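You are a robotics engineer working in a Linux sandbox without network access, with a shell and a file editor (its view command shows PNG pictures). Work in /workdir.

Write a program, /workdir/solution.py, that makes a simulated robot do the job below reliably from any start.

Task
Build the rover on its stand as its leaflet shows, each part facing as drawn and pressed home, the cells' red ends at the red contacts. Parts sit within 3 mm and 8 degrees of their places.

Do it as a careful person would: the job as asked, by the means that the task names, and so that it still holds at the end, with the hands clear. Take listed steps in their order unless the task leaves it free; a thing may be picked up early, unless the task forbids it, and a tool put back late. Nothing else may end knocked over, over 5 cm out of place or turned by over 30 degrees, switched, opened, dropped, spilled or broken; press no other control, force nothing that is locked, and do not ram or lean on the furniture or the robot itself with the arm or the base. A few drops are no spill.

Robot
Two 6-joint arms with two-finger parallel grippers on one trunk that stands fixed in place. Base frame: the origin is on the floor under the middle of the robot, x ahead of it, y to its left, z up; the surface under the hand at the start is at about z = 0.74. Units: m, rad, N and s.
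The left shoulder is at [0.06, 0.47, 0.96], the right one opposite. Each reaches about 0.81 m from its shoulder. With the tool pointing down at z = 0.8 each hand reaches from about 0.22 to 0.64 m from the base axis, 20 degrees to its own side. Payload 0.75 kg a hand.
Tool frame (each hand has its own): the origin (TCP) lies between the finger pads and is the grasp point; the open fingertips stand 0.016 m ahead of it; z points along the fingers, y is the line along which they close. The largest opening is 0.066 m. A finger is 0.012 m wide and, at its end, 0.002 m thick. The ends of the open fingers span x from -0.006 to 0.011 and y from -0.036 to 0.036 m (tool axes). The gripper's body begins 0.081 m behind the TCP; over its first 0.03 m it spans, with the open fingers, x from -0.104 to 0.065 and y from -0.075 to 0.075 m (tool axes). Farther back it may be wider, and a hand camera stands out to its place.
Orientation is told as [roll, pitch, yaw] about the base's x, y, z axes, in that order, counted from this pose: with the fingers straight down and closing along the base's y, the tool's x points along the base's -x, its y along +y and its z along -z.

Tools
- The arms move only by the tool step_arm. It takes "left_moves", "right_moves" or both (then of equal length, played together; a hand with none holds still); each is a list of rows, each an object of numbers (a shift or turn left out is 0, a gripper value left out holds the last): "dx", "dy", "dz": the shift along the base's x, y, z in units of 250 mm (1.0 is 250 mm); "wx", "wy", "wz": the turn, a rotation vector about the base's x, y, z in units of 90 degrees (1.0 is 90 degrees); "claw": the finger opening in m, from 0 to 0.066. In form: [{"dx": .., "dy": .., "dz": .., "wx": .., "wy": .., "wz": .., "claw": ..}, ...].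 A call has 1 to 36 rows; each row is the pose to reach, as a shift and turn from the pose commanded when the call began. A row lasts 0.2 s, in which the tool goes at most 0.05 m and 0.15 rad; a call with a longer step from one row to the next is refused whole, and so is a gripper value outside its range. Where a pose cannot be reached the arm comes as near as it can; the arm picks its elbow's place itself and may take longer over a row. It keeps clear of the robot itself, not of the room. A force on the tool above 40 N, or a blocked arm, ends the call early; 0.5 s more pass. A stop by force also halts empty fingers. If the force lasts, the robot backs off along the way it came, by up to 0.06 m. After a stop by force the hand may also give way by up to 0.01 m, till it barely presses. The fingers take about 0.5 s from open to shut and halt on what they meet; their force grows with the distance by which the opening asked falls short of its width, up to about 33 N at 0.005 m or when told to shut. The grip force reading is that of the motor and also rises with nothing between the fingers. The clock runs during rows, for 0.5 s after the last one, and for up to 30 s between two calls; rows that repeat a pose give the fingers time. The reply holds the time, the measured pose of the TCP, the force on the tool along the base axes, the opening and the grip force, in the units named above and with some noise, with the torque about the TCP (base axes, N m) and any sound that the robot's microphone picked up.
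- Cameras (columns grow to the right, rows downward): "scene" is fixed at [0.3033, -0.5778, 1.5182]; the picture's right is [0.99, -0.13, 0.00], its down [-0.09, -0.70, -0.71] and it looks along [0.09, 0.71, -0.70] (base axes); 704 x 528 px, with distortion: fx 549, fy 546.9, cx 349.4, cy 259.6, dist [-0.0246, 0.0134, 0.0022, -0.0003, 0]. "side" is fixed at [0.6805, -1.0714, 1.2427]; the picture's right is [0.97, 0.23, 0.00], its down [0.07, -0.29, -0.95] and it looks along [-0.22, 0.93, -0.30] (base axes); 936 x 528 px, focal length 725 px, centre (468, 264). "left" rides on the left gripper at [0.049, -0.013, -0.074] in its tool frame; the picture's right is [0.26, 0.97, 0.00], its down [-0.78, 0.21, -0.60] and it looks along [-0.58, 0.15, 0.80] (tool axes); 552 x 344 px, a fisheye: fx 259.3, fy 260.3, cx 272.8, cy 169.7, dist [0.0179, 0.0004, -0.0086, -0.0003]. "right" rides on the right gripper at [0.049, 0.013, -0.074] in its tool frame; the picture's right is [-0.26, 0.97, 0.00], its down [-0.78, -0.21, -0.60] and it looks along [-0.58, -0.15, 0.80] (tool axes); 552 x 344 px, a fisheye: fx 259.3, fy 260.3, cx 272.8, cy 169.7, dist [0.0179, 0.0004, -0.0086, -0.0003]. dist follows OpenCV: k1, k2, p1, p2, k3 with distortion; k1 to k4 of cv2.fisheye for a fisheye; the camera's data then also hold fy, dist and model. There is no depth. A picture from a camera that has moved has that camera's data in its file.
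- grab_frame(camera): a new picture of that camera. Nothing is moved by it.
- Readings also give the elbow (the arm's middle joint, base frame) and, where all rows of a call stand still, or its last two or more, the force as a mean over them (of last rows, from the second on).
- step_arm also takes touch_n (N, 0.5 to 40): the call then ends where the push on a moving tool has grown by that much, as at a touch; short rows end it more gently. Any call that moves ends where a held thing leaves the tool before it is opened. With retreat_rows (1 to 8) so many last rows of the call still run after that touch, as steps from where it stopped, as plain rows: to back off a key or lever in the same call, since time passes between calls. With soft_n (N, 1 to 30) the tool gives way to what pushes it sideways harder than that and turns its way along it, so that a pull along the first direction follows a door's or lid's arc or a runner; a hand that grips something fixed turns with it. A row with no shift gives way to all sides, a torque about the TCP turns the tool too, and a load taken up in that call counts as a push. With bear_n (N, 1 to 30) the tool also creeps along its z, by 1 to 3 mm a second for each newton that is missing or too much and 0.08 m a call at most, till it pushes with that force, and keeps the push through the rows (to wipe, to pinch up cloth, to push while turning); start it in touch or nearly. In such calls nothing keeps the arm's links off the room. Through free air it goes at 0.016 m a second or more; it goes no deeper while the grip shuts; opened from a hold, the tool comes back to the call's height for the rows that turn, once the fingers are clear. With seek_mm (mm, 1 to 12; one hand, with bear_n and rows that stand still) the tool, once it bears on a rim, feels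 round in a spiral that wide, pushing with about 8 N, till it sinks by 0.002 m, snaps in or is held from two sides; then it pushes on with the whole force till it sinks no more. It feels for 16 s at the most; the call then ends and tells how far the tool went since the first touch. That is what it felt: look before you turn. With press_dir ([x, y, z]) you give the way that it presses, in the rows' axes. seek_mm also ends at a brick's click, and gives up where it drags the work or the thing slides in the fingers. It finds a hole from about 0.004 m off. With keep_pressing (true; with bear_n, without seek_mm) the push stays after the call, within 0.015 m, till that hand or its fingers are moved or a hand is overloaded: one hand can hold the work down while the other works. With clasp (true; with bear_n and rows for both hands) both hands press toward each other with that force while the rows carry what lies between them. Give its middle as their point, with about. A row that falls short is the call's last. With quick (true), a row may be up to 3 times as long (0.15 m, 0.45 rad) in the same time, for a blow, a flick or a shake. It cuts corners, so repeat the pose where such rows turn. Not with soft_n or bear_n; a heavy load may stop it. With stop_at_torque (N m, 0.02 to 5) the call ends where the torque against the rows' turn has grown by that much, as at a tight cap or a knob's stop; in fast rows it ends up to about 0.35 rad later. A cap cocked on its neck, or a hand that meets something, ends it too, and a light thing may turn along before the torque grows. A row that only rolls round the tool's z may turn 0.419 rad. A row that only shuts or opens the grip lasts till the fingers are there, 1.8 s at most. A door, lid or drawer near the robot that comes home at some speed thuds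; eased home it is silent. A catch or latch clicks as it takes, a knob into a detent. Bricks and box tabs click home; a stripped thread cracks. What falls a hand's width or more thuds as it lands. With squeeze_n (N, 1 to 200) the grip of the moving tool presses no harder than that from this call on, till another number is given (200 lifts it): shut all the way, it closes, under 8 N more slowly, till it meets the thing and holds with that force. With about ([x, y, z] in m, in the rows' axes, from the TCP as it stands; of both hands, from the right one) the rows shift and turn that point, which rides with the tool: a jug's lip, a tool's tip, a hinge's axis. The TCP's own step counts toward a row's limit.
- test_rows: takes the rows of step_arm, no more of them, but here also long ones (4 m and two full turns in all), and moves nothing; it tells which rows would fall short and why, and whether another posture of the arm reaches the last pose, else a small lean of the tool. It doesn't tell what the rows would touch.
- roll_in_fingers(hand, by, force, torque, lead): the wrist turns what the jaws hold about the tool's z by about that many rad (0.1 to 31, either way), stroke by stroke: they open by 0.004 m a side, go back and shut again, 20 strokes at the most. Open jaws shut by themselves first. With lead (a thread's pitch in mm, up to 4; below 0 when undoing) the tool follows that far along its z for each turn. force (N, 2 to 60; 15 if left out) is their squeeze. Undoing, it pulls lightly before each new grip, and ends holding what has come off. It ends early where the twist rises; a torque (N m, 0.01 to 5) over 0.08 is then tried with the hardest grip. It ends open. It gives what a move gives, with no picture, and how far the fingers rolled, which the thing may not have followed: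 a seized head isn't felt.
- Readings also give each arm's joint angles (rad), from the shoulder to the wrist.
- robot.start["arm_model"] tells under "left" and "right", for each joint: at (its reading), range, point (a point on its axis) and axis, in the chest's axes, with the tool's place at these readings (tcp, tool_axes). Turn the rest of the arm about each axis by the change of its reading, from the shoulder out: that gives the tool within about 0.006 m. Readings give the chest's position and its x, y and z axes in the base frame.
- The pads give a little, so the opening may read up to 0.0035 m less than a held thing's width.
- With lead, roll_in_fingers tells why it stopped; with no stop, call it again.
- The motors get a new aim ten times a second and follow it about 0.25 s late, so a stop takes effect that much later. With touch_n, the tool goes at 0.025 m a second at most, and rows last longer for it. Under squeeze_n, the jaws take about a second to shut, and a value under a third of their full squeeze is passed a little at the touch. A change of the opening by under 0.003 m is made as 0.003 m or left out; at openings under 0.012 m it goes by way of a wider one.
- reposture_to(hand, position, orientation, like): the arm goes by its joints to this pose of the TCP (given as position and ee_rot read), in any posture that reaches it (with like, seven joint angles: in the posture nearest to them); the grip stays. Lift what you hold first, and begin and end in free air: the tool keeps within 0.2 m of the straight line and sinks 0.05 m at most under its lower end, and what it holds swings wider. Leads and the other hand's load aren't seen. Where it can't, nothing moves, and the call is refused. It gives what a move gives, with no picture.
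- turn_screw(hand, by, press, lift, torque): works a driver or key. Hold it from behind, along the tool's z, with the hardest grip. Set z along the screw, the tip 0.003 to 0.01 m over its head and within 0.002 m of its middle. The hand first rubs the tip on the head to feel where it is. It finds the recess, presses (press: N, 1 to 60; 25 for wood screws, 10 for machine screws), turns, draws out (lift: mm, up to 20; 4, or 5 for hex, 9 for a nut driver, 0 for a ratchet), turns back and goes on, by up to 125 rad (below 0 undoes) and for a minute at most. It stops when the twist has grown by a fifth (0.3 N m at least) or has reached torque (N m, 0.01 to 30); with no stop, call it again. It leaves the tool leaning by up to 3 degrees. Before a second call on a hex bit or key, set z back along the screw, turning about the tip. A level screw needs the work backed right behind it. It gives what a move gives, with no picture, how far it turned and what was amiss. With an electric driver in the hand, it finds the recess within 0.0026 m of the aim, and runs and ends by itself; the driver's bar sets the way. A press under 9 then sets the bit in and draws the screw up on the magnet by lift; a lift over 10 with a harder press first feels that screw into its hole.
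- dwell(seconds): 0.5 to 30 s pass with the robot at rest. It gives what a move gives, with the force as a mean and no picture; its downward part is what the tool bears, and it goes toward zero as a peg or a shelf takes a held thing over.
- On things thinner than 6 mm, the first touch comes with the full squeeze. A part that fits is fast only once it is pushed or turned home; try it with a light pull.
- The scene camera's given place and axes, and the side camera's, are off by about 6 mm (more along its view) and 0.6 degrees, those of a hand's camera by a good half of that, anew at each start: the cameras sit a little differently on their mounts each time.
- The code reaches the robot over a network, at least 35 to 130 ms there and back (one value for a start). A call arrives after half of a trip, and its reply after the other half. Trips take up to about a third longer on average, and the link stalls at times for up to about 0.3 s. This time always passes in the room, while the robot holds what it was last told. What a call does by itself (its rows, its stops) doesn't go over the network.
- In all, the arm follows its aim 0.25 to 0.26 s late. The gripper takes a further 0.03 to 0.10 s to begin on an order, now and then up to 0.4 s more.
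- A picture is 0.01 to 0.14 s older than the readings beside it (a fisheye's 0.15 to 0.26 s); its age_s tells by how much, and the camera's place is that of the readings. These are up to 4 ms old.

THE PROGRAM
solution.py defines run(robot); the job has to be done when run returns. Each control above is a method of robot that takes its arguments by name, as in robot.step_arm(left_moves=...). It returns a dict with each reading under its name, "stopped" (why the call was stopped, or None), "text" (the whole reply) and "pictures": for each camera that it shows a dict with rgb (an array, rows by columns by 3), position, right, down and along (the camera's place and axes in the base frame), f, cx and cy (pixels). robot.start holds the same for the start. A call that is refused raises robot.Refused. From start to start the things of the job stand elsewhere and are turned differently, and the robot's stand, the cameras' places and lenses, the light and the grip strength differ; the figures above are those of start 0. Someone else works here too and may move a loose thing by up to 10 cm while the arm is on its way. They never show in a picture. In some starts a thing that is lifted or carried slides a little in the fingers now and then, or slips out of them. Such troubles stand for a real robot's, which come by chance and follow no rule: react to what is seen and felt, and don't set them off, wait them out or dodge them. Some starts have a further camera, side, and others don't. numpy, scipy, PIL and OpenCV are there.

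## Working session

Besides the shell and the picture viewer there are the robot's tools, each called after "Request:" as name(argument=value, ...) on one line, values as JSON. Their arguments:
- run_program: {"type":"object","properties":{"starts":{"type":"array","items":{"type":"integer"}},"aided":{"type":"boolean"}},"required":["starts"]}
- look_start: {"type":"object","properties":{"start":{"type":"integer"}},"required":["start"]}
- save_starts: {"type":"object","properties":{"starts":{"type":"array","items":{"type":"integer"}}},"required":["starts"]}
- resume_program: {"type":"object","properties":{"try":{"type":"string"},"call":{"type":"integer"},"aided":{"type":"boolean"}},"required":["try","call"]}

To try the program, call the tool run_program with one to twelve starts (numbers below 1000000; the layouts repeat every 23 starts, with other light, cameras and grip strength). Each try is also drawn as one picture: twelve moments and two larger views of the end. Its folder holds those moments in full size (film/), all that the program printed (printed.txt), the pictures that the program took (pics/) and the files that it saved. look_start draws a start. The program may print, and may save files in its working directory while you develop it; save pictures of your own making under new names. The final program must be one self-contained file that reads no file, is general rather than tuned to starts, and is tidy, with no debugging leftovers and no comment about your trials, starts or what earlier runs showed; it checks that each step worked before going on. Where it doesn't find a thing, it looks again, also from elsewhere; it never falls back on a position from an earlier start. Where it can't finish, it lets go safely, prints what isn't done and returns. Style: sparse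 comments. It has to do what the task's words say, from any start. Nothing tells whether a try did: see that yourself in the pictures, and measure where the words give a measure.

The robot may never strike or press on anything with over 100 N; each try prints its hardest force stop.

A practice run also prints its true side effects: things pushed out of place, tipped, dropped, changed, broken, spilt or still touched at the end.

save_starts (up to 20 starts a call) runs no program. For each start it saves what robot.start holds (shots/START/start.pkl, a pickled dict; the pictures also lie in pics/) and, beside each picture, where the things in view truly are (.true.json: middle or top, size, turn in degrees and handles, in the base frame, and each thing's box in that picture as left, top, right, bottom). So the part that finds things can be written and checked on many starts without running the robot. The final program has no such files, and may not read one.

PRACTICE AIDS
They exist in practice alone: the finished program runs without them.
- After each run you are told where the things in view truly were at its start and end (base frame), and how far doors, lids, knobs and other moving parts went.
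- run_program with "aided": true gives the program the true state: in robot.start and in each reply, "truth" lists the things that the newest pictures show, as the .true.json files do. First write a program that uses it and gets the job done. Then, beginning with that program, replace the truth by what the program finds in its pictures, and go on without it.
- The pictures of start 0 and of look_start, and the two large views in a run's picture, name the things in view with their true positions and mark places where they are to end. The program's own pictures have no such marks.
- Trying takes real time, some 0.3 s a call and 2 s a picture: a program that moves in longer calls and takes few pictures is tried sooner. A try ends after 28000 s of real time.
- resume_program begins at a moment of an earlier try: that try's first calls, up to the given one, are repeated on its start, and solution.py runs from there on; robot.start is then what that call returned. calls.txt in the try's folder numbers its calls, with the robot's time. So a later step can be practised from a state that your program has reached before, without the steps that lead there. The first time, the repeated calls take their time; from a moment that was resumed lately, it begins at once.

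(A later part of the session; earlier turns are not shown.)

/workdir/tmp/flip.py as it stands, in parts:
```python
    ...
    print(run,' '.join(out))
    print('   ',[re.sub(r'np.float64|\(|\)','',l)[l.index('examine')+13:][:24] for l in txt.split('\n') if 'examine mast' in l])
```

View /workdir/tmp/a.png

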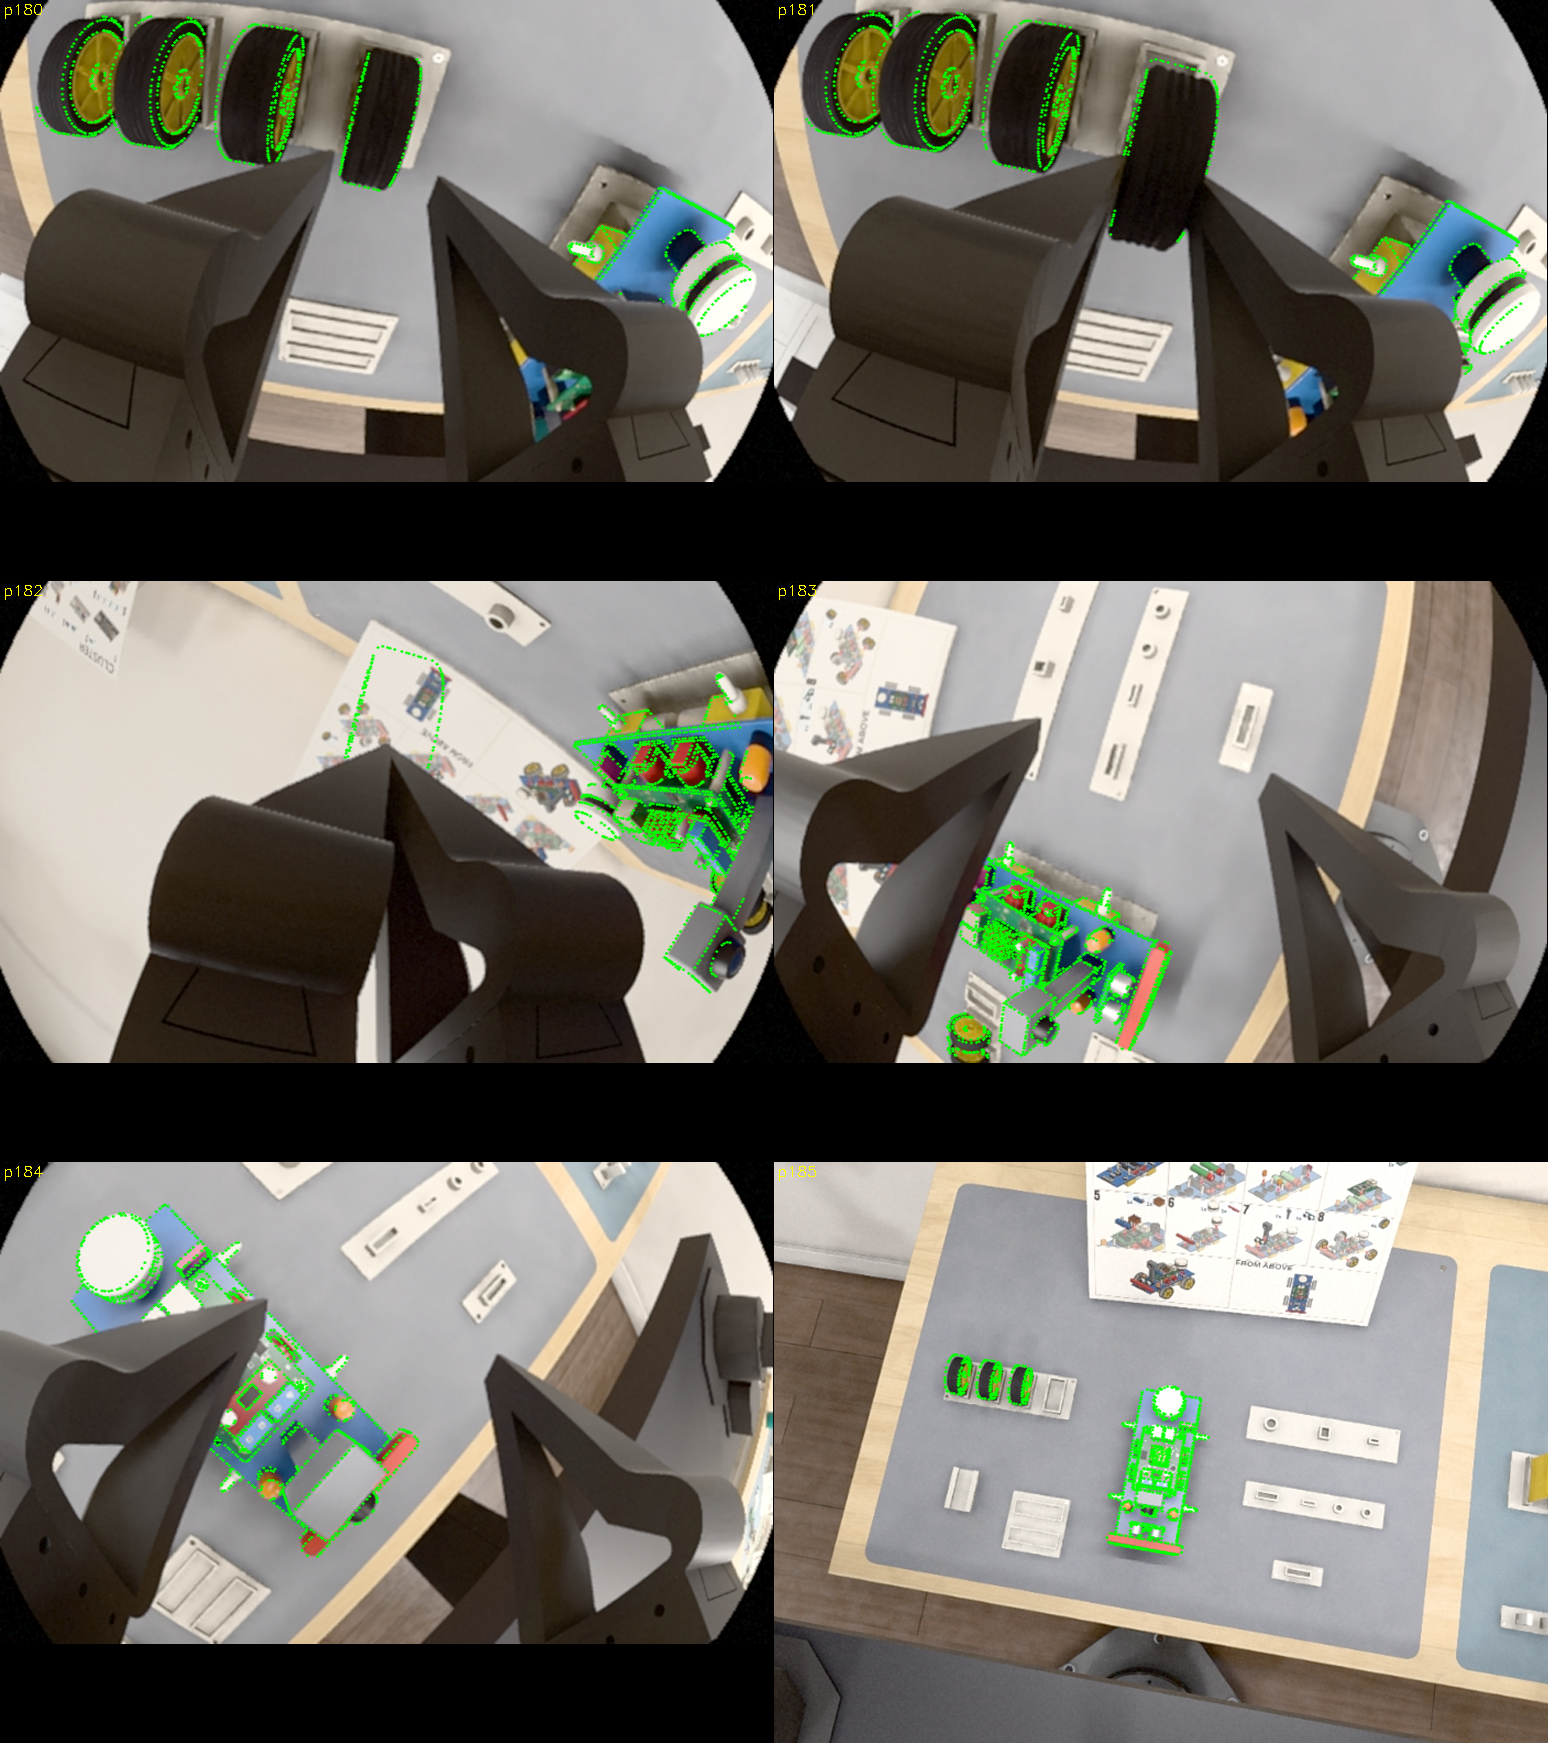

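```bash
cd /workdir; for r in 168 176 178 179; do echo "== $r"; grep "range sensor\|!! the arm" runs/034_start$r/dbg.txt | grep -v identify | sed 's/np.float64//g; s/\([0-9]\.[0-9][0-9]\)[0-9]*/\1/g; s/  */ /g' | cut -c1-150 | grep -v "watch\|peck\|after\|lies"; done
```

```text
== 168
 988 c595 p133 !! the arm was stopped on its way
1159 c708 p162 examine range sensor [-0.3 -0.3 -0.4] [(-0.29)] ((19.14), (2.11))
1164 c710 p163 examine range sensor [-0.3 -0.3 -0.4] [(-0.39)] ((26.22), (1.38))
1164 c710 p163 !! the range sensor isn't where it was seen
1179 c720 p168 examine range sensor [1.4 1.4 1.4] [(1.17)] ((1.03), (0.03))
1179 c720 p168 pick range sensor right cost 8.4 (0, 0) 10.0 [-1. 0. 0.3] [2.3 0. 4.8] sunk 0.6 
1194 c730 p169 closed range sensor [-1.6 -2.2] gap 0.0 of 10.0 23.2
1197 c732 p169 !! the range sensor isn't between the fingers
1202 c736 p171 examine range sensor [1.3 1.3 1.1] [(1.08)] ((8.14), (0.07))
1202 c736 p171 pick range sensor right cost 8.5 (0, 0) 10.0 [-0.9 0. 0.5] [2.1 0. 4.2] sunk 1.2 
1221 c747 p172 closed range sensor [0.2 0.4] gap 9.0 of 10.0 33.3
1222 c749 p173 grip range sensor 0.25 gap 9.0 [-2.9 0.3 0.2 0. 0.9 -0.7] 
1222 c749 p173 next range sensor right [('finish', inf), ('hand_over', 8.1)]
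1234 c752 p174 grip range sensor 0.28 gap 9.0 [-0.3 -0.1 0.3 0.2 0.3 0.4] 
1254 c766 p175 closed range sensor [-0. 0.6] gap 43.7 of 45.0 32.9
1263 c771 p176 grip range sensor 0.89 gap 43.7 [-0. 0.1 -0.4 0. -0.3 0. ] 
1263 c771 p176 next range sensor left [('finish', 1.0)]
1278 c775 p177 grip range sensor 0.35 gap 43.7 [ 0.5 0. -0.3 0. 0.7 0.1] 
1666 c993 p220 !! the arm was stopped on its way
== 176
 832 c509 p130 examine range sensor [1.6 1.5 1.5] [(1.27)] ((1.66), (0.06))
 832 c509 p130 pick range sensor left cost 6.8 (0, -12) 45.0 [-1. 0. -0.3] [ 0. 0. 29.] sunk -0.0 
 854 c524 p131 closed range sensor [-2.6 0.1] gap 43.2 of 45.0 32.1
 856 c526 p132 grip range sensor 1.18 gap 43.2 [ 0.3 -0.4 -1. -8.2 -0.8 3.1] 
 856 c526 p132 aside range sensor left [0.] [ -7.1 131.5 7.4]
 861 c528 p133 grip range sensor 1.48 gap 43.2 [ 0.1 0.1 0.2 -2.5 0.5 0.3] 
 971 c597 p149 examine range sensor [1.5 1.5 1.4] [(1.25)] ((0.89), (0.06))
 971 c597 p149 pick range sensor left cost 8.8 (0, 0) 10.0 [-1. 0. 0.] [3.6 0. 5.4] sunk 1.1 
 988 c606 p150 closed range sensor [-0.1 -2.3] gap 0.0 of 10.0 25.9
 992 c608 p150 !! the range sensor isn't between the fingers
1000 c613 p152 examine range sensor [1.5 1.5 1.4] [(1.27)] ((2.37), (0.06))
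1000 c613 p152 pick range sensor left cost 8.9 (0, 0) 10.0 [-1. 0. 0.3] [3.5 0. 4.5] sunk 1.2 
1023 c625 p153 closed range sensor [-0. -0.4] gap 8.8 of 10.0 33.0
1025 c627 p154 grip range sensor 0.43 gap 8.8 [-0.7 -0.1 1. -0.4 -1.8 0.7] 
1025 c627 p154 next range sensor left [('finish', inf), ('hand_over', 8.4)]
1039 c631 p155 grip range sensor 0.30 gap 8.8 [-1.7 0.1 -8.4 -1.3 52.8 0.6] 
1047 c633 p155 !! the arm was stopped on its way
1047 c634 p156 grip range sensor -0.05 gap 8.8 [-0.9 0.1 -0.2 -0.3 1. 0.5] 
1047 c634 p156 next range sensor left [('finish', inf), ('hand_over', 8.6)]
1070 c640 p157 grip range sensor 0.26 gap 8.8 [ 2.2 -0.1 7.2 0.9 -51.9 -0.7] 
1076 c642 p157 !! the arm was stopped on its way
1076 c643 p158 grip range sensor 0.02 gap 0.0 [ 1.6 0.3 0.6 -0.3 -0.5 0.7] 
1076 c643 p158 !! the range sensor has slipped out
1100 c654 p163 examine range sensor [1.5 1.5 1.4] [(1.30)] ((1.17), (0.13))
1100 c654 p163 pick range sensor right cost 12.0 (0, 0) 10.0 [-1. 0. 0.3] [2.3 0. 4.8] sunk 0.5 
1113 c664 p164 closed range sensor [-4.1 -1.9] gap 0.0 of 10.0 25.8
1116 c666 p164 !! the range sensor isn't between the fingers
1122 c670 p166 examine range sensor [1.2 1.2 1.1] [(0.95)] ((3.79), (0.73))
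1126 c671 p166 pick range sensor left cost 4.8 (0, 0) 45.0 [-0.3 0. -1. ] [ 0. 0. 29.] sunk 0.0 
1146 c683 p167 closed range sensor [-0.3 -0.2] gap 43.9 of 45.0 33.2
1148 c685 p168 grip range sensor 1.27 gap 43.9 [-0.7 -0.1 -0.2 0.7 -0.4 0.1] 
1148 c685 p168 next range sensor left [('finish', 3.9)]
1155 c687 p169 grip range sensor 1.32 gap 43.9 [-0.1 -0.1 -0.1 0.2 -0.5 0.2] 
== 178
 559 c325 p84 !! the arm was stopped on its way
 961 c588 p144 examine range sensor [1.7 1.6 1.5] [(1.27)] ((1.09), (0.0))
 961 c588 p144 pick range sensor right cost 13.4 (0, 0) 45.0 [-1. 0. -0.3] [ 0. 0. 21.5] sunk -0.4 
 975 c596 p145 closed range sensor [1.6 0.6] gap 44.0 of 45.0 29.2
 976 c598 p146 grip range sensor 1.28 gap 44.0 [-0.4 -0.2 -0.3 -0.3 -0.4 0.1] 
 976 c598 p146 next range sensor right [('finish', inf), ('hand_over', 14.0), ('hand_over', 14.1), ('set_down', 13.3)]
 985 c601 p147 grip range sensor 1.12 gap 44.0 [ 0. 0.1 -0. -0.3 0. -0.1] 
1001 c612 p149 examine range sensor [1.6 1.5 1.5] [(1.25)] ((8.88e-16), (0.01))
1008 c613 p149 pick range sensor left cost 8.3 (0, 0) 10.0 [-1. 0. 0.3] [2.3 0. 4.8] sunk 0.5 
1028 c626 p150 closed range sensor [ 1.9 -1.7] gap 0.0 of 10.0 22.4
1031 c628 p150 !! the range sensor isn't between the fingers
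1039 c632 p152 examine range sensor [1.4 1.4 1.3] [] ((13.96), (0.12))
1045 c633 p152 pick range sensor right cost 8.2 (0, 0) 10.0 [-1. 0. 0.3] [2.3 0. 4.8] sunk 1.0 
1058 c644 p153 closed range sensor [ 0.4 -1.8] gap 0.0 of 10.0 23.2
1061 c646 p153 !! the range sensor isn't between the fingers
1068 c650 p155 examine range sensor [1.1 1. 1. ] [(0.57)] ((9.03), (0.05))
1075 c652 p155 pick range sensor left cost 8.2 (0, 0) 10.0 [-0.9 0. 0.5] [2.1 0. 4.2] sunk 0.4 
1091 c664 p156 closed range sensor [-2.6 0.3] gap 9.0 of 10.0 29.1
1092 c666 p157 grip range sensor 0.34 gap 9.0 [-3. -0.1 0.1 -0.6 0.6 1.4] 
1092 c666 p157 next range sensor left [('finish', inf), ('hand_over', 7.7)]
1105 c669 p158 grip range sensor 0.42 gap 9.0 [-0.3 0.1 0.5 0. 0.3 -0.2] 
1125 c684 p159 closed range sensor [-6.5 0.4] gap 43.7 of 45.0 28.7
1133 c689 p160 grip range sensor 1.01 gap 43.7 [ 0.5 0. 0.4 -0. 1.5 0.1] 
1133 c689 p160 next range sensor right [('finish', 1.0)]
1137 c691 p161 grip range sensor 0.63 gap 43.7 [-0.2 -0. 0.1 -0. -0.2 0.1] 
== 179
1041 c623 p149 examine range sensor [1.4 1.4 1.3] [(1.20)] ((1.75), (0.09))
1041 c623 p149 pick range sensor right cost 8.3 (0, 0) 10.0 [-1. 0. 0.3] [2.3 0. 4.8] sunk 0.6 
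1061 c637 p150 closed range sensor [-1.3 -1.7] gap 0.0 of 10.0 25.9
1064 c639 p150 !! the range sensor isn't between the fingers
1069 c643 p152 examine range sensor [1.4 1.4 1.1] [(0.67)] ((10.67), (0.04))
1069 c643 p152 pick range sensor right cost 8.3 (0, 0) 10.0 [-0.9 0. 0.5] [2.1 0. 4.2] sunk 0.7 
1088 c654 p153 closed range sensor [0.1 0.3] gap 8.8 of 10.0 32.7
1090 c656 p154 grip range sensor 0.39 gap 8.8 [-2.1 0. 0. 0.6 -0.7 -0.9] 
1090 c656 p154 next range sensor right [('finish', inf), ('hand_over', 7.9)]
1100 c659 p155 grip range sensor 0.45 gap 8.8 [-0.2 -0. 0.5 -0.3 -0. -0.1] 
1116 c671 p156 closed range sensor [-3.5 -0.5] gap 43.9 of 45.0 33.2
1123 c676 p157 grip range sensor 1.04 gap 43.9 [-0.2 0.1 0.2 -0.1 -0.1 -0.3] 
1123 c676 p157 next range sensor left [('finish', 0.6)]
1130 c679 p158 grip range sensor 0.84 gap 43.9 [ 0.8 -0.1 0.1 0.2 1.6 0.1] 
1345 c811 p181 !! the arm was stopped on its way
```

```bash
cd /workdir; ls; ls runs | tail -12; wc -l src/*.py; cat final.py
```

```text
BA.py
V.py
body.py
build.py
dev.py
final.py
lib.py
mkresume.py
models_dev.py
pics
runs
shots
solution.py
src
start0
t_data.py
t_dev.py
t_fuse.py
t_joint.py
t_press.py
tmp
vdev.py
030_start148
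031_start148
032_start148
033_start148
034_start167
034_start168
034_start172
034_start176
034_start177
034_start178
034_start179
034_start181
   265 src/a_geom.py
    21 src/a_zcolours.py
    77 src/b_kin.py
   178 src/c_models.py
   376 src/d_vis.py
   350 src/e_arm.py
   322 src/f_bench.py
   210 src/g_parts.py
   228 src/h_search.py
   325 src/i_plan.py
   562 src/j_build.py
  2914 total
import re, ast, build
s = ''.join(l for l in build.source().splitlines(True) if not re.match(r'\s*dbg\w*\(', l))
s = re.sub(r'\n+(# -{20,} )', r'\n\n\n\1', s).rstrip() + '\n'
assert 'dbg' not in s
tree = ast.parse(s); open('solution.py', 'w').write(s)
print(len(s.splitlines()), 'lines', len(s), 'bytes; longest', max(map(len, s.splitlines())))
loads = {n.id for n in ast.walk(tree) if isinstance(n, ast.Name) and isinstance(n.ctx, ast.Load)} | {n.attr for n in ast.walk(tree) if isinstance(n, ast.Attribute) and isinstance(n.ctx, ast.Load)}
for n in ast.walk(tree):
    name = n.name if isinstance(n, (ast.FunctionDef, ast.ClassDef)) else n.id if isinstance(n, ast.Name) else n.attr if isinstance(n, ast.Attribute) else None
    if name and name not in loads and not name.startswith('_'): print('unused', n.lineno, name)
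    if isinstance(n, ast.FunctionDef):
        used = {m.id for m in ast.walk(n) if isinstance(m, ast.Name) and isinstance(m.ctx, ast.Load)}
        for v in {m.id for m in ast.walk(n) if isinstance(m, ast.Name)} | {a.arg for a in n.args.args}:
            if v not in used and v not in ('_', 'self'): print('unused local', n.name, v)
import builtins
stores = {n.id for n in ast.walk(tree) if isinstance(n, ast.Name) and not isinstance(n.ctx, ast.Load)} | {n.name for n in ast.walk(tree) if isinstance(n, (ast.FunctionDef, ast.ClassDef, ast.ExceptHandler))} | {n.arg for n in ast.walk(tree) if isinstance(n, ast.arg)} | {a.asname or a.name for n in ast.walk(tree) if isinstance(n, (ast.Import, ast.ImportFrom)) for a in n.names} | set(dir(builtins))
print('undefined', {n.id for n in ast.walk(tree) if isinstance(n, ast.Name)} - stores)
```

```bash
cd /workdir; cat src/j_build.py | sed -n 1,420p
```

```text
# ---------------------------------------------------------------- handling parts

class OutOfReach(Trouble):
    """No hand can get its fingers round a part."""


STEPS, SETBACKS, NEAR, FAR, STICKS = 26, 12, 648, 675, ("mast", "bumper")


class Handler(Finder):
    """Picks parts up, regrasps them and sets them down."""

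    @staticmethod
    def held(part):
        return part.holder.tool @ part.grip

    @staticmethod
    def pinch(arm, part, G):
        arm.grip(0, 12 if part.kind.edgewise(G) else 200)

    def close_on(self, arm, part, seen, G, width, skew=(0, 0)):
        """From the standoff: moves the fingers round a part seen at this pose and shuts them; gives the grip."""
        T = skewed(seen @ G, skew)
        if not arm.glide(T @ pose((0, 0, -15)), 0.3) or arm.creep(T, PAD, T[:3, 2], 7) > 2.5 + self.leeway:
            raise Trouble(f"the fingers can't get round the {part.name}")
        error = between(pose(PAD), inv(G) @ inv(seen) @ arm.tool @ pose(PAD)) * (1, 0, 1, 0, 1, 0)
        least = max(0.9 * width - 2.5, 0.15)
        if any(skew):
            arm.grip(0, 12)
        if not any(skew) or least < arm.gap < width + 6:
            self.pinch(arm, part, G)
        dbg("closed", part.name, error[[0, 2]], "gap %.1f of %.1f" % (arm.gap, width), arm.reading("grasp_force"))
        if not least < arm.gap < width + 3.5:
            raise Trouble(f"the {part.name} isn't between the fingers")
        return inv(G @ nudged(pose(PAD), error) @ pose(-PAD))

    def let_go(self, arm, T):
        """Opens the fingers as far as there is room, leaving their part at pose T, and draws the hand back."""
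        part, opening = arm.load, arm.gap + np.array([16, 12, 9, 6.0])
        arm.load = part.holder = None
        roomy = clearance(self.obstacles(part), *hand_at(np.array([arm.tool] * 4), opening, arm.side)) > 1
        part.T = T
        arm.grip(opening[roomy.argmax() if roomy.any() else -1])
        self.withdraw(arm)

    def withdraw(self, arm):
        tool = arm.tool
        ways = [STANDOFF * unit(k * EZ - tool[:3, 2]) for k in (0, 0.4, 1, 3)]
        rooms = [self.room(arm, np.array([arm.joints(shifted(tool, way * k)) for k in (0.25, 0.5, 1)])).min()
                 if np.isfinite(arm.strain(shifted(tool, way)[None])[1][0]) else -np.inf for way in ways]
        arm.glide(shifted(tool, ways[np.argmax(np.minimum(rooms, 1) - np.arange(4) * 0.3)]), 0.2)

    def way_out(self, arm):
        """The way to lift what a hand has just taken: straight up, unless something hangs over it."""
        tool = arm.tool
        ways = [30 * unit(EZ - k * tool[:3, 2] * (1, 1, 0)) for k in (0, 1, 4)]
        rooms = [self.room(arm, np.array([arm.joints(shifted(tool, way * k)) for k in (0.5, 1)])).min() for way in ways]
        return ways[np.argmax(np.minimum(rooms, 0) - np.arange(3))]

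    def fetch(self, plan, lift=None):
        """Picks a part up from where it was just examined."""
        part = plan.part
        seen, part.T = part.T, shifted(part.T, -self.sunk(part) * EZ)
        for _, arm, G, width, skew in plan.picks()[:10]:
            self.park(self.other(arm))
            T, opening = skewed(part.T @ G, skew), width + OPEN + 0.3 * np.abs(skew).sum()
            route = self.route(arm, arm.joints(T @ BACK), opening)
            dbg("pick", part.name, arm.name, "cost %.1f" % _, skew, width, G[:3, 2], apply(G, PAD), "sunk %.1f" % (seen - part.T)[2, 3], "" if route else "NO ROUTE")
            if route:
                break
        else:
            raise OutOfReach(f"the {part.name} can't be reached")
        try:
            if not arm.follow(route, claw=opening):
                raise Trouble("the arm was stopped on its way")
            seen, score = self.match(part, seen, [self.look(arm, part)], (2, 2, 1), (2, 2, 4))
            if score < FAINTEST:
                raise Trouble(f"the {part.name} isn't where it was seen")
            part.taken(arm, self.close_on(arm, part, seen, G, width, skew), width, score)
        except Trouble:
            arm.shunned.append(T)
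            arm.grip(opening)
            self.withdraw(arm)
            raise
        arm.glide(shifted(arm.tool, self.way_out(arm) if lift is None else lift), 0.2)
        try:
            self.check_grip(arm)
        except Missing:
            arm.shunned.append(T)
            raise

    def check_grip(self, arm, witness=None):
        """Looks at how the part sits in the fingers, with the other hand's camera too if that is the witness."""
        part = arm.load
        pictures = [self.look(hand, part) for hand in (witness, arm) if hand]
        pictures, tool = [p for p in pictures[:-1] if p.sighted] + pictures[-1:], arm.tool
        alone, T = len(pictures) == 1, tool @ shifted(part.grip, -apply(part.grip, part.pinched) * EY)
        shift, turn = ((2, 0.5, 1.5), (2, 6, 2)) if alone else (2.5, (3, 6, 3))
        seen, score = self.match(part, T, pictures, shift, turn, tool[:3, :3])
        if score < 0.6 * part.likeness or not alone:
            wider = self.match(part, T, pictures, (6, 1.5, 6), (6, 25, 6), tool[:3, :3])
            seen, score = wider if wider[1] > score + 0.1 else (seen, score)
        dbg("grip" if alone else "watch", part.name, "%.2f" % score, "gap %.1f" % arm.gap, ang(between(part.grip @ pose(part.kind.tip), inv(tool) @ seen @ pose(part.kind.tip))), "BLIND" * bool(witness and alone))
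        if arm.gap < 0.6 and (part.width > 3 or score < FAINTEST):
            part.T = T
            arm.load = part.holder = None
            raise Missing(part, "has slipped out")
        if score > 0.1:
            part.grip, part.likeness = inv(tool) @ seen, score if alone else part.likeness

    def carry(self, arm, T):
        """Brings the held part to a pose."""
        self.travel(arm, arm.joints(T @ inv(arm.load.grip)), pace=0.7)
        self.check_grip(arm)

    def hand_over(self, giver, T, G, width):
        part, taker = giver.load, self.other(giver)
        self.carry(giver, T)
        self.travel(taker, taker.joints(self.held(part) @ G @ BACK), width + OPEN)
        seen, score = self.match(part, self.held(part), [self.look(taker, part)], 2, 2)
        try:
            if score < FAINTEST:
                raise Trouble(f"the {taker.name} hand can't make out the {part.name}")
            grip = self.close_on(taker, part, seen, G, width)
            giver.grip(part.width + OPEN)
            if giver.gap < part.width + OPEN / 2:
                self.pinch(giver, part, inv(part.grip))
                raise Trouble("the fingers are in each other's way")
        except Trouble:
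            taker.grip(width + OPEN)
            taker.glide(taker.tool @ BACK, 0.3)
            raise
        giver.load = None
        part.taken(taker, grip, width, score)
        giver.glide(giver.tool @ BACK, 0.2)
        giver.glide(giver.tool @ BACK)
        self.park(giver)
        self.check_grip(taker)

    def set_down(self, arm, T):
        part = arm.load
        self.carry(arm, shifted(T, 30 * EZ))
        arm.glide(shifted(T, 8 * EZ) @ inv(part.grip), 0.3)
        arm.creep(shifted(T, -1.5 * EZ) @ inv(part.grip), apply(part.grip, part.shape.middle), -EZ)
        self.let_go(arm, self.held(part))

    def put_aside(self, arm, passing=False):
        """Lays a part down within easy reach; with passing, by way of the other hand where that is better."""
        part = arm.load
        plan, G = Plan(self, part), inv(part.grip)
        self.park(self.other(arm))
        costs, Ts = plan.lay_downs(arm, G, part.width)
        least = costs.min(initial=DETOUR)
        for cost, *rest in plan.meetings(arm, G, part.width)[:1] if passing and least > HANDOVER else ():
            if cost < least:
                self.hand_over(arm, *rest)
                return self.put_aside(self.other(arm))
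        if not len(costs):
            costs, Ts = plan.lay_downs(arm, G, part.width, False)
        dbg("aside", part.name, arm.name, costs[:1], apply(Ts[0], part.shape.middle) if len(Ts) else "BACK")
        if not len(costs) and not arm.reaches(part.T @ G):
            raise Trouble(f"no place to leave the {part.name}")
        self.set_down(arm, Ts[0] if len(costs) else part.T)

    def forward(self, plan, finish):
        """Finishes a plan with the grasp that holds the part, or has it grasped anew where that is the better way."""
        part = plan.part
        arm, G = part.holder, inv(part.grip)
        if not -4 < arm.gap - part.width < 0.6 + self.leeway:
            self.put_aside(arm)
            raise Trouble(f"the {part.name} sat askew in the fingers")
        direct = plan.ending(arm, G[None], np.array([part.width]), 1.5)[0]
        ways = [(direct.min(), finish, [plan.goals[direct.argmin()]])]
        if direct.min() > RELAY:
            for regrasps in (1, 2, 3):
                ways += [(cost, self.hand_over, rest) for cost, *rest in plan.meetings(arm, G, part.width)[:1]]
                ways += [(cost, self.set_down, rest) for cost, *rest in plan.relays(arm, G, part.width)[:1]]
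                if min(way[0] for way in ways) < (regrasps + 1) * HANDOVER + 2 or regrasps == 3:
                    break
                plan.sweep({arm: plan.grasps.costs for arm in self.arms})
        cost, action, arguments = min(ways, key=lambda way: way[0])
        dbg("next", part.name, arm.name, [(getattr(way[1], "__name__", "finish"), round(float(way[0]), 1)) for way in ways])
        if np.isinf(cost):
            return self.put_aside(arm)
        self.park(self.other(arm))
        return action(arm, *arguments)

    def persist(self, name, step, near=(0, 0, 0)):
        """Repeats a step on a loose part until it succeeds, with a little less room to spare after each setback."""
        setbacks, fumbles, shaken, reason = 0, 0, False, f"the {name} isn't in place"
        for arm in self.arms:
            arm.shunned = []
        for _ in range(STEPS):
            spare, self.leeway = [part for part in self.parts if part.name == name and not part.seat], min(setbacks / 2, 2)
            part = min(spare, key=lambda part: -1 if part.holder else np.inf if part.T is None else length(part.middle - near))
            if part.T is None:
                self.search(spare)
                continue
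            try:
                for arm in self.arms:
                    if arm.load and shaken:
                        self.check_grip(arm)
                    if arm.load and (arm.load is not part or fumbles > 1):
                        self.put_aside(arm, not fumbles)
                fumbles, shaken = fumbles if part.holder else 0, False
                if step(part):
                    return
            except Missing as trouble:
                dbg("!!", trouble)
                spot, trouble.part.T, reason = trouble.part.middle, None, trouble
                self.survey(spot)
            except Trouble as trouble:
                dbg("!!", trouble)
                setbacks, fumbles, shaken, reason = setbacks + 1, fumbles + 1, True, trouble
                if part.seat:
                    return
                if setbacks == SETBACKS:
                    break
                if setbacks == SETBACKS // 2 and not any(arm.load for arm in self.arms) and name not in RACKED:
                    # What can't be taken time after time may only look like the part.
                    part.dismissed, part.T = [(part.shape, part.T)], None
                    self.survey()
        raise Trouble(reason)

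    # ------------------------------------------------------------ parts that lie too far away

    def stroke(self, arm, goal):
        """Feels for the mat with the end of the held part and draws it along just above."""
        (start, way), stick = goal, arm.load
        self.carry(arm, shifted(start, 35 * EZ))
        T, feet = start @ inv(stick.grip), apply(start, stick.kind.corners)
        foot = apply(inv(T), feet[feet[:, 2].argmin()])
        height = min(cast(self.bodies(), corner + EZ, -EZ[None])[0][0] - 1 for corner in feet)
        if not arm.glide(shifted(T, 10 * EZ), 0.3):
            raise Trouble("the arm was stopped on its way")
        arm.creep(shifted(T, -(height + 4) * EZ), foot, -EZ)
        arm.ease(foot, -EZ)
        T = shifted(arm.tool, (height + 1.5) * EZ)
        dbg("stroke", stick.name, arm.name, way, "height %.1f" % apply(arm.tool, foot)[2])
        drawn = arm.glide(T, 0.1) and arm.glide(shifted(T, way + STROKE_GAP * unit(way)), 0.12)
        arm.glide(shifted(arm.tool, 35 * EZ - 5 * unit(way)), 0.2)
        return way if drawn else way / 2

    def stick_for(self, part):
        """The long part with which this one is best pushed toward the robot."""
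        sticks = [other for other in self.parts
                  if other.name in STICKS and other.T is not None and not other.seat and other is not part]
        costs = {None: DETOUR}
        for stick in [stick for stick in sticks if stick.holder] or sticks:
            with contextlib.suppress(Trouble):
                plan = Raking(self, stick, part)
                costs[stick] = 0 if stick.holder else min((way[0] for way in plan.picks()), default=np.inf)
        dbg("rake", part.name, part.middle, [(stick and stick.name, round(float(cost), 1)) for stick, cost in costs.items()])
        stick = min(costs, key=costs.get)
        if not stick:
            raise Trouble(f"the {part.name} can't be reached")
        return stick

    def rake(self, part):
        def stroke(arm, goal):
            part.T = shifted(part.T, self.stroke(arm, goal))
            return True

        def step(stick):
            if stick.holder:
                return self.forward(Raking(self, stick, part), stroke)
            self.examine(stick)
            self.fetch(Raking(self, stick, part))

        for _ in range(3):
            self.persist(self.stick_for(part).name, step)
            self.examine(part)
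            if self.remoteness(part.middle) < FAR:
                break

    def obtain(self, plan):
        """Picks a part up, or rakes it in where no hand gets to it."""
        try:
            self.fetch(plan)
        except OutOfReach:
            if self.remoteness(plan.part.middle) < FAR and self.leeway < 1.5:
                raise
            self.rake(plan.part)

    def bring_near(self, part):
        """Takes a part one step toward a place within easy reach; True once it lies there."""
        if part.holder:
            self.put_aside(part.holder, self.leeway < 2)
            return True
        if self.remoteness(part.middle) < NEAR:
            return True
        self.examine(part)
        self.obtain(Plan(self, part))


# ---------------------------------------------------------------- building

# Steps of push and of the rubbing force across it, in newtons.
FEELING = (6, 0), (7, 1.5), (7, 2.5), (7, 2.5), (8, 3.5)
PRESSING = (13, 0), (19, 0), (24, 0), (28, 0), (28, 2), (31, 0), (30, 3)
HOLDING = 9


class Builder(Handler):
    """Sets the parts in and presses them home."""

    def place(self, seat, like, height=0.0):
        return shifted(self.rover @ seat.T @ like, -height * seat.push)

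    def touch(self, arm, spots, costs, way, avoid=None):
        """Sets the fingertips on the best of these spots; gives the point of the tool that touches."""
        Ts, tips, _ = touches(arm, spots, costs, way, self.obstacles(), avoid)
        for T, tip in zip(Ts[:40:4], tips[::4]):
            route = self.route(arm, arm.joints(shifted(T, -30 * way)), 0)
            if route and arm.follow(route, claw=0):
                self.look(arm)
                dbg("touch", arm.name, apply(T, tip), T[:3, 2], "gap %.1f" % arm.gap)
                if arm.glide(shifted(T, -8 * way), 0.3):
                    arm.creep(shifted(T, 5 * way), tip, way, 5)
                    return tip
        raise Trouble(f"the {arm.name} hand finds no way to press")

    @staticmethod
    def lift_off(arm, point, way):
        """Takes the fingertips off again, standing them more upright where they cling."""
        arm.ease(point, way)
        begin = arm.tool @ pose(point)
        for turn in (0, 12, 24):
            T = nudged(begin, np.r_[0, 0, 0, unit(np.cross(begin[:3, 2], way)) * turn * DEG]) @ pose(-point)
            if turn:
                arm.glide(T, 0.2)
            arm.glide(shifted(T, -9 * way), 0.1)
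            dbg("  lift", arm.name, turn, "%.1f" % apart(T, arm.tool)[0], arm.force)
            if apart(T, arm.tool)[0] > 6 or arm.force @ way < 4:
                break
        arm.glide(shifted(arm.tool, -22 * way), 0.2)

    def swept(self, arm, seat):
        """Spheres that fill the room which an arm takes as it works at a seat."""
        tools = [shifted(arm.tool, k * seat.push) for k in (-20, 0, seat.depth + 12)]
        centres, radii = self.bulk(arm, np.array([arm.joints(T) for T in tools]))
        return centres.reshape(-1, 3), np.tile(radii, len(tools))

    def hold_down(self, arm, avoid=None):
        """Rests the fingertips firmly on the rover; gives the point of the tool that touches."""
        spots = apply(self.rover, np.c_[RESTS, np.full(len(RESTS), 200)])
        spots[:, 2] -= [cast(self.bodies(), spot + (0, 2, 0), -EZ[None])[0][0] for spot in spots]
        tip = self.touch(arm, spots, (130 / (spots[:, 0] - STAND_END)) ** 2, -EZ, avoid)
        for _ in range(2):
            arm.bear(HOLDING, tip, -EZ)
        return tip

    @contextlib.contextmanager
    def steadied(self, worker, seat):
        """Holds the chassis down with the other hand where a push could tip it; tells whether a push is safe."""
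        arm, tip = self.other(worker), None
        if seat.overhangs:
            with contextlib.suppress(Trouble):
                tip = self.hold_down(arm, self.swept(worker, seat))
            dbg("hold" if tip is not None else "no hold")
        yield tip is not None or not seat.overhangs
        if tip is not None:
            self.lift_off(arm, tip, -EZ)

    def watch(self, arm, seat, eyes):
        """Looks at the held part from a second side too, another one than the last of these eyes."""
        part, helper = arm.load, self.other(arm)
        marks = apply(self.held(part), np.vstack([part.skin[:6], [part.kind.tip] * 3]))
        with contextlib.suppress(Trouble):
            self.go_to_view(helper, marks, 160 + part.shape.radius / 3, elevation=35, but=[part],
                            unlike=[(arm.tool @ arm.mount)[:3, 3]] + eyes[-1:], avoid=self.swept(arm, seat))
            eyes.append((helper.tool @ helper.mount)[:3, 3])
            dbg("  eyes", length(eyes[-1] - marks.mean(0)), np.degrees(np.arccos(unit(eyes[-1] - marks.mean(0)) @ unit((arm.tool @ arm.mount)[:3, 3] - marks.mean(0)))))
        self.check_grip(arm, helper)

    def line_up(self, arm, seat, like, eyes):
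        """Holds the part just off its socket."""
        part = arm.load
        for again in (False, True, True):
            if not arm.glide(self.place(seat, like, seat.depth + 10) @ inv(part.grip), 0.2):
                raise Trouble("the arm was stopped on its way")
            grip = part.grip
            if again:
                self.check_grip(arm, self.other(arm))
            else:
                self.watch(arm, seat, eyes)
            if (np.array(part.kind.gap(grip, part.grip)) < (2.5, 2.5 * DEG)).all():
                break
        dbg_facing(part)
        if abs(arm.gap - part.width) > 4:
            raise Trouble(f"the {part.name} has turned in the fingers")
        if part.facing < -0.5:
            part.grip, part.pinched, part.facing = part.grip @ ABOUT_FACE, apply(ABOUT_FACE, part.pinched), -part.facing
            arm.glide(shifted(arm.tool, -25 * seat.push), 0.2)
            raise Trouble(f"the {part.name} faces the wrong way")
        if not arm.reaches(self.place(seat, like, -2) @ inv(part.grip)):
            arm.shunned.append(arm.tool)
            raise Trouble(f"the {part.name} doesn't reach its seat as it is held")

    def drive(self, arm, seat, goal, firmly):
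        """Feels for the socket and, once the part stands in it, presses it in."""
        part, snaps, way = arm.load, self.link.snaps, seat.push
        point, target = apply(part.grip, part.kind.tip), apply(goal, part.kind.tip)

        def errors():
            error = target - apply(arm.tool, point)
            dbg("  feel", -error, "push %.1f" % arm.push(way), arm.force)
            return error @ way, error - (error @ way) * way

        arm.creep(goal @ inv(part.grip), point, way, seat.depth)
        left, aside = errors()
        for force, rub in FEELING:
            if left < seat.inside or length(aside) > 5 or self.link.snaps > snaps:
                break
            firmly &= arm.bear(force, point, way, rub, unit(aside) * np.clip(1.5 * length(aside) - 0.8, 0, 2.5))
            left, aside = errors()
        if firmly and left < seat.inside + 1.4 and length(aside) < 3.5:
            self.press(arm, point, way, left, snaps)
```

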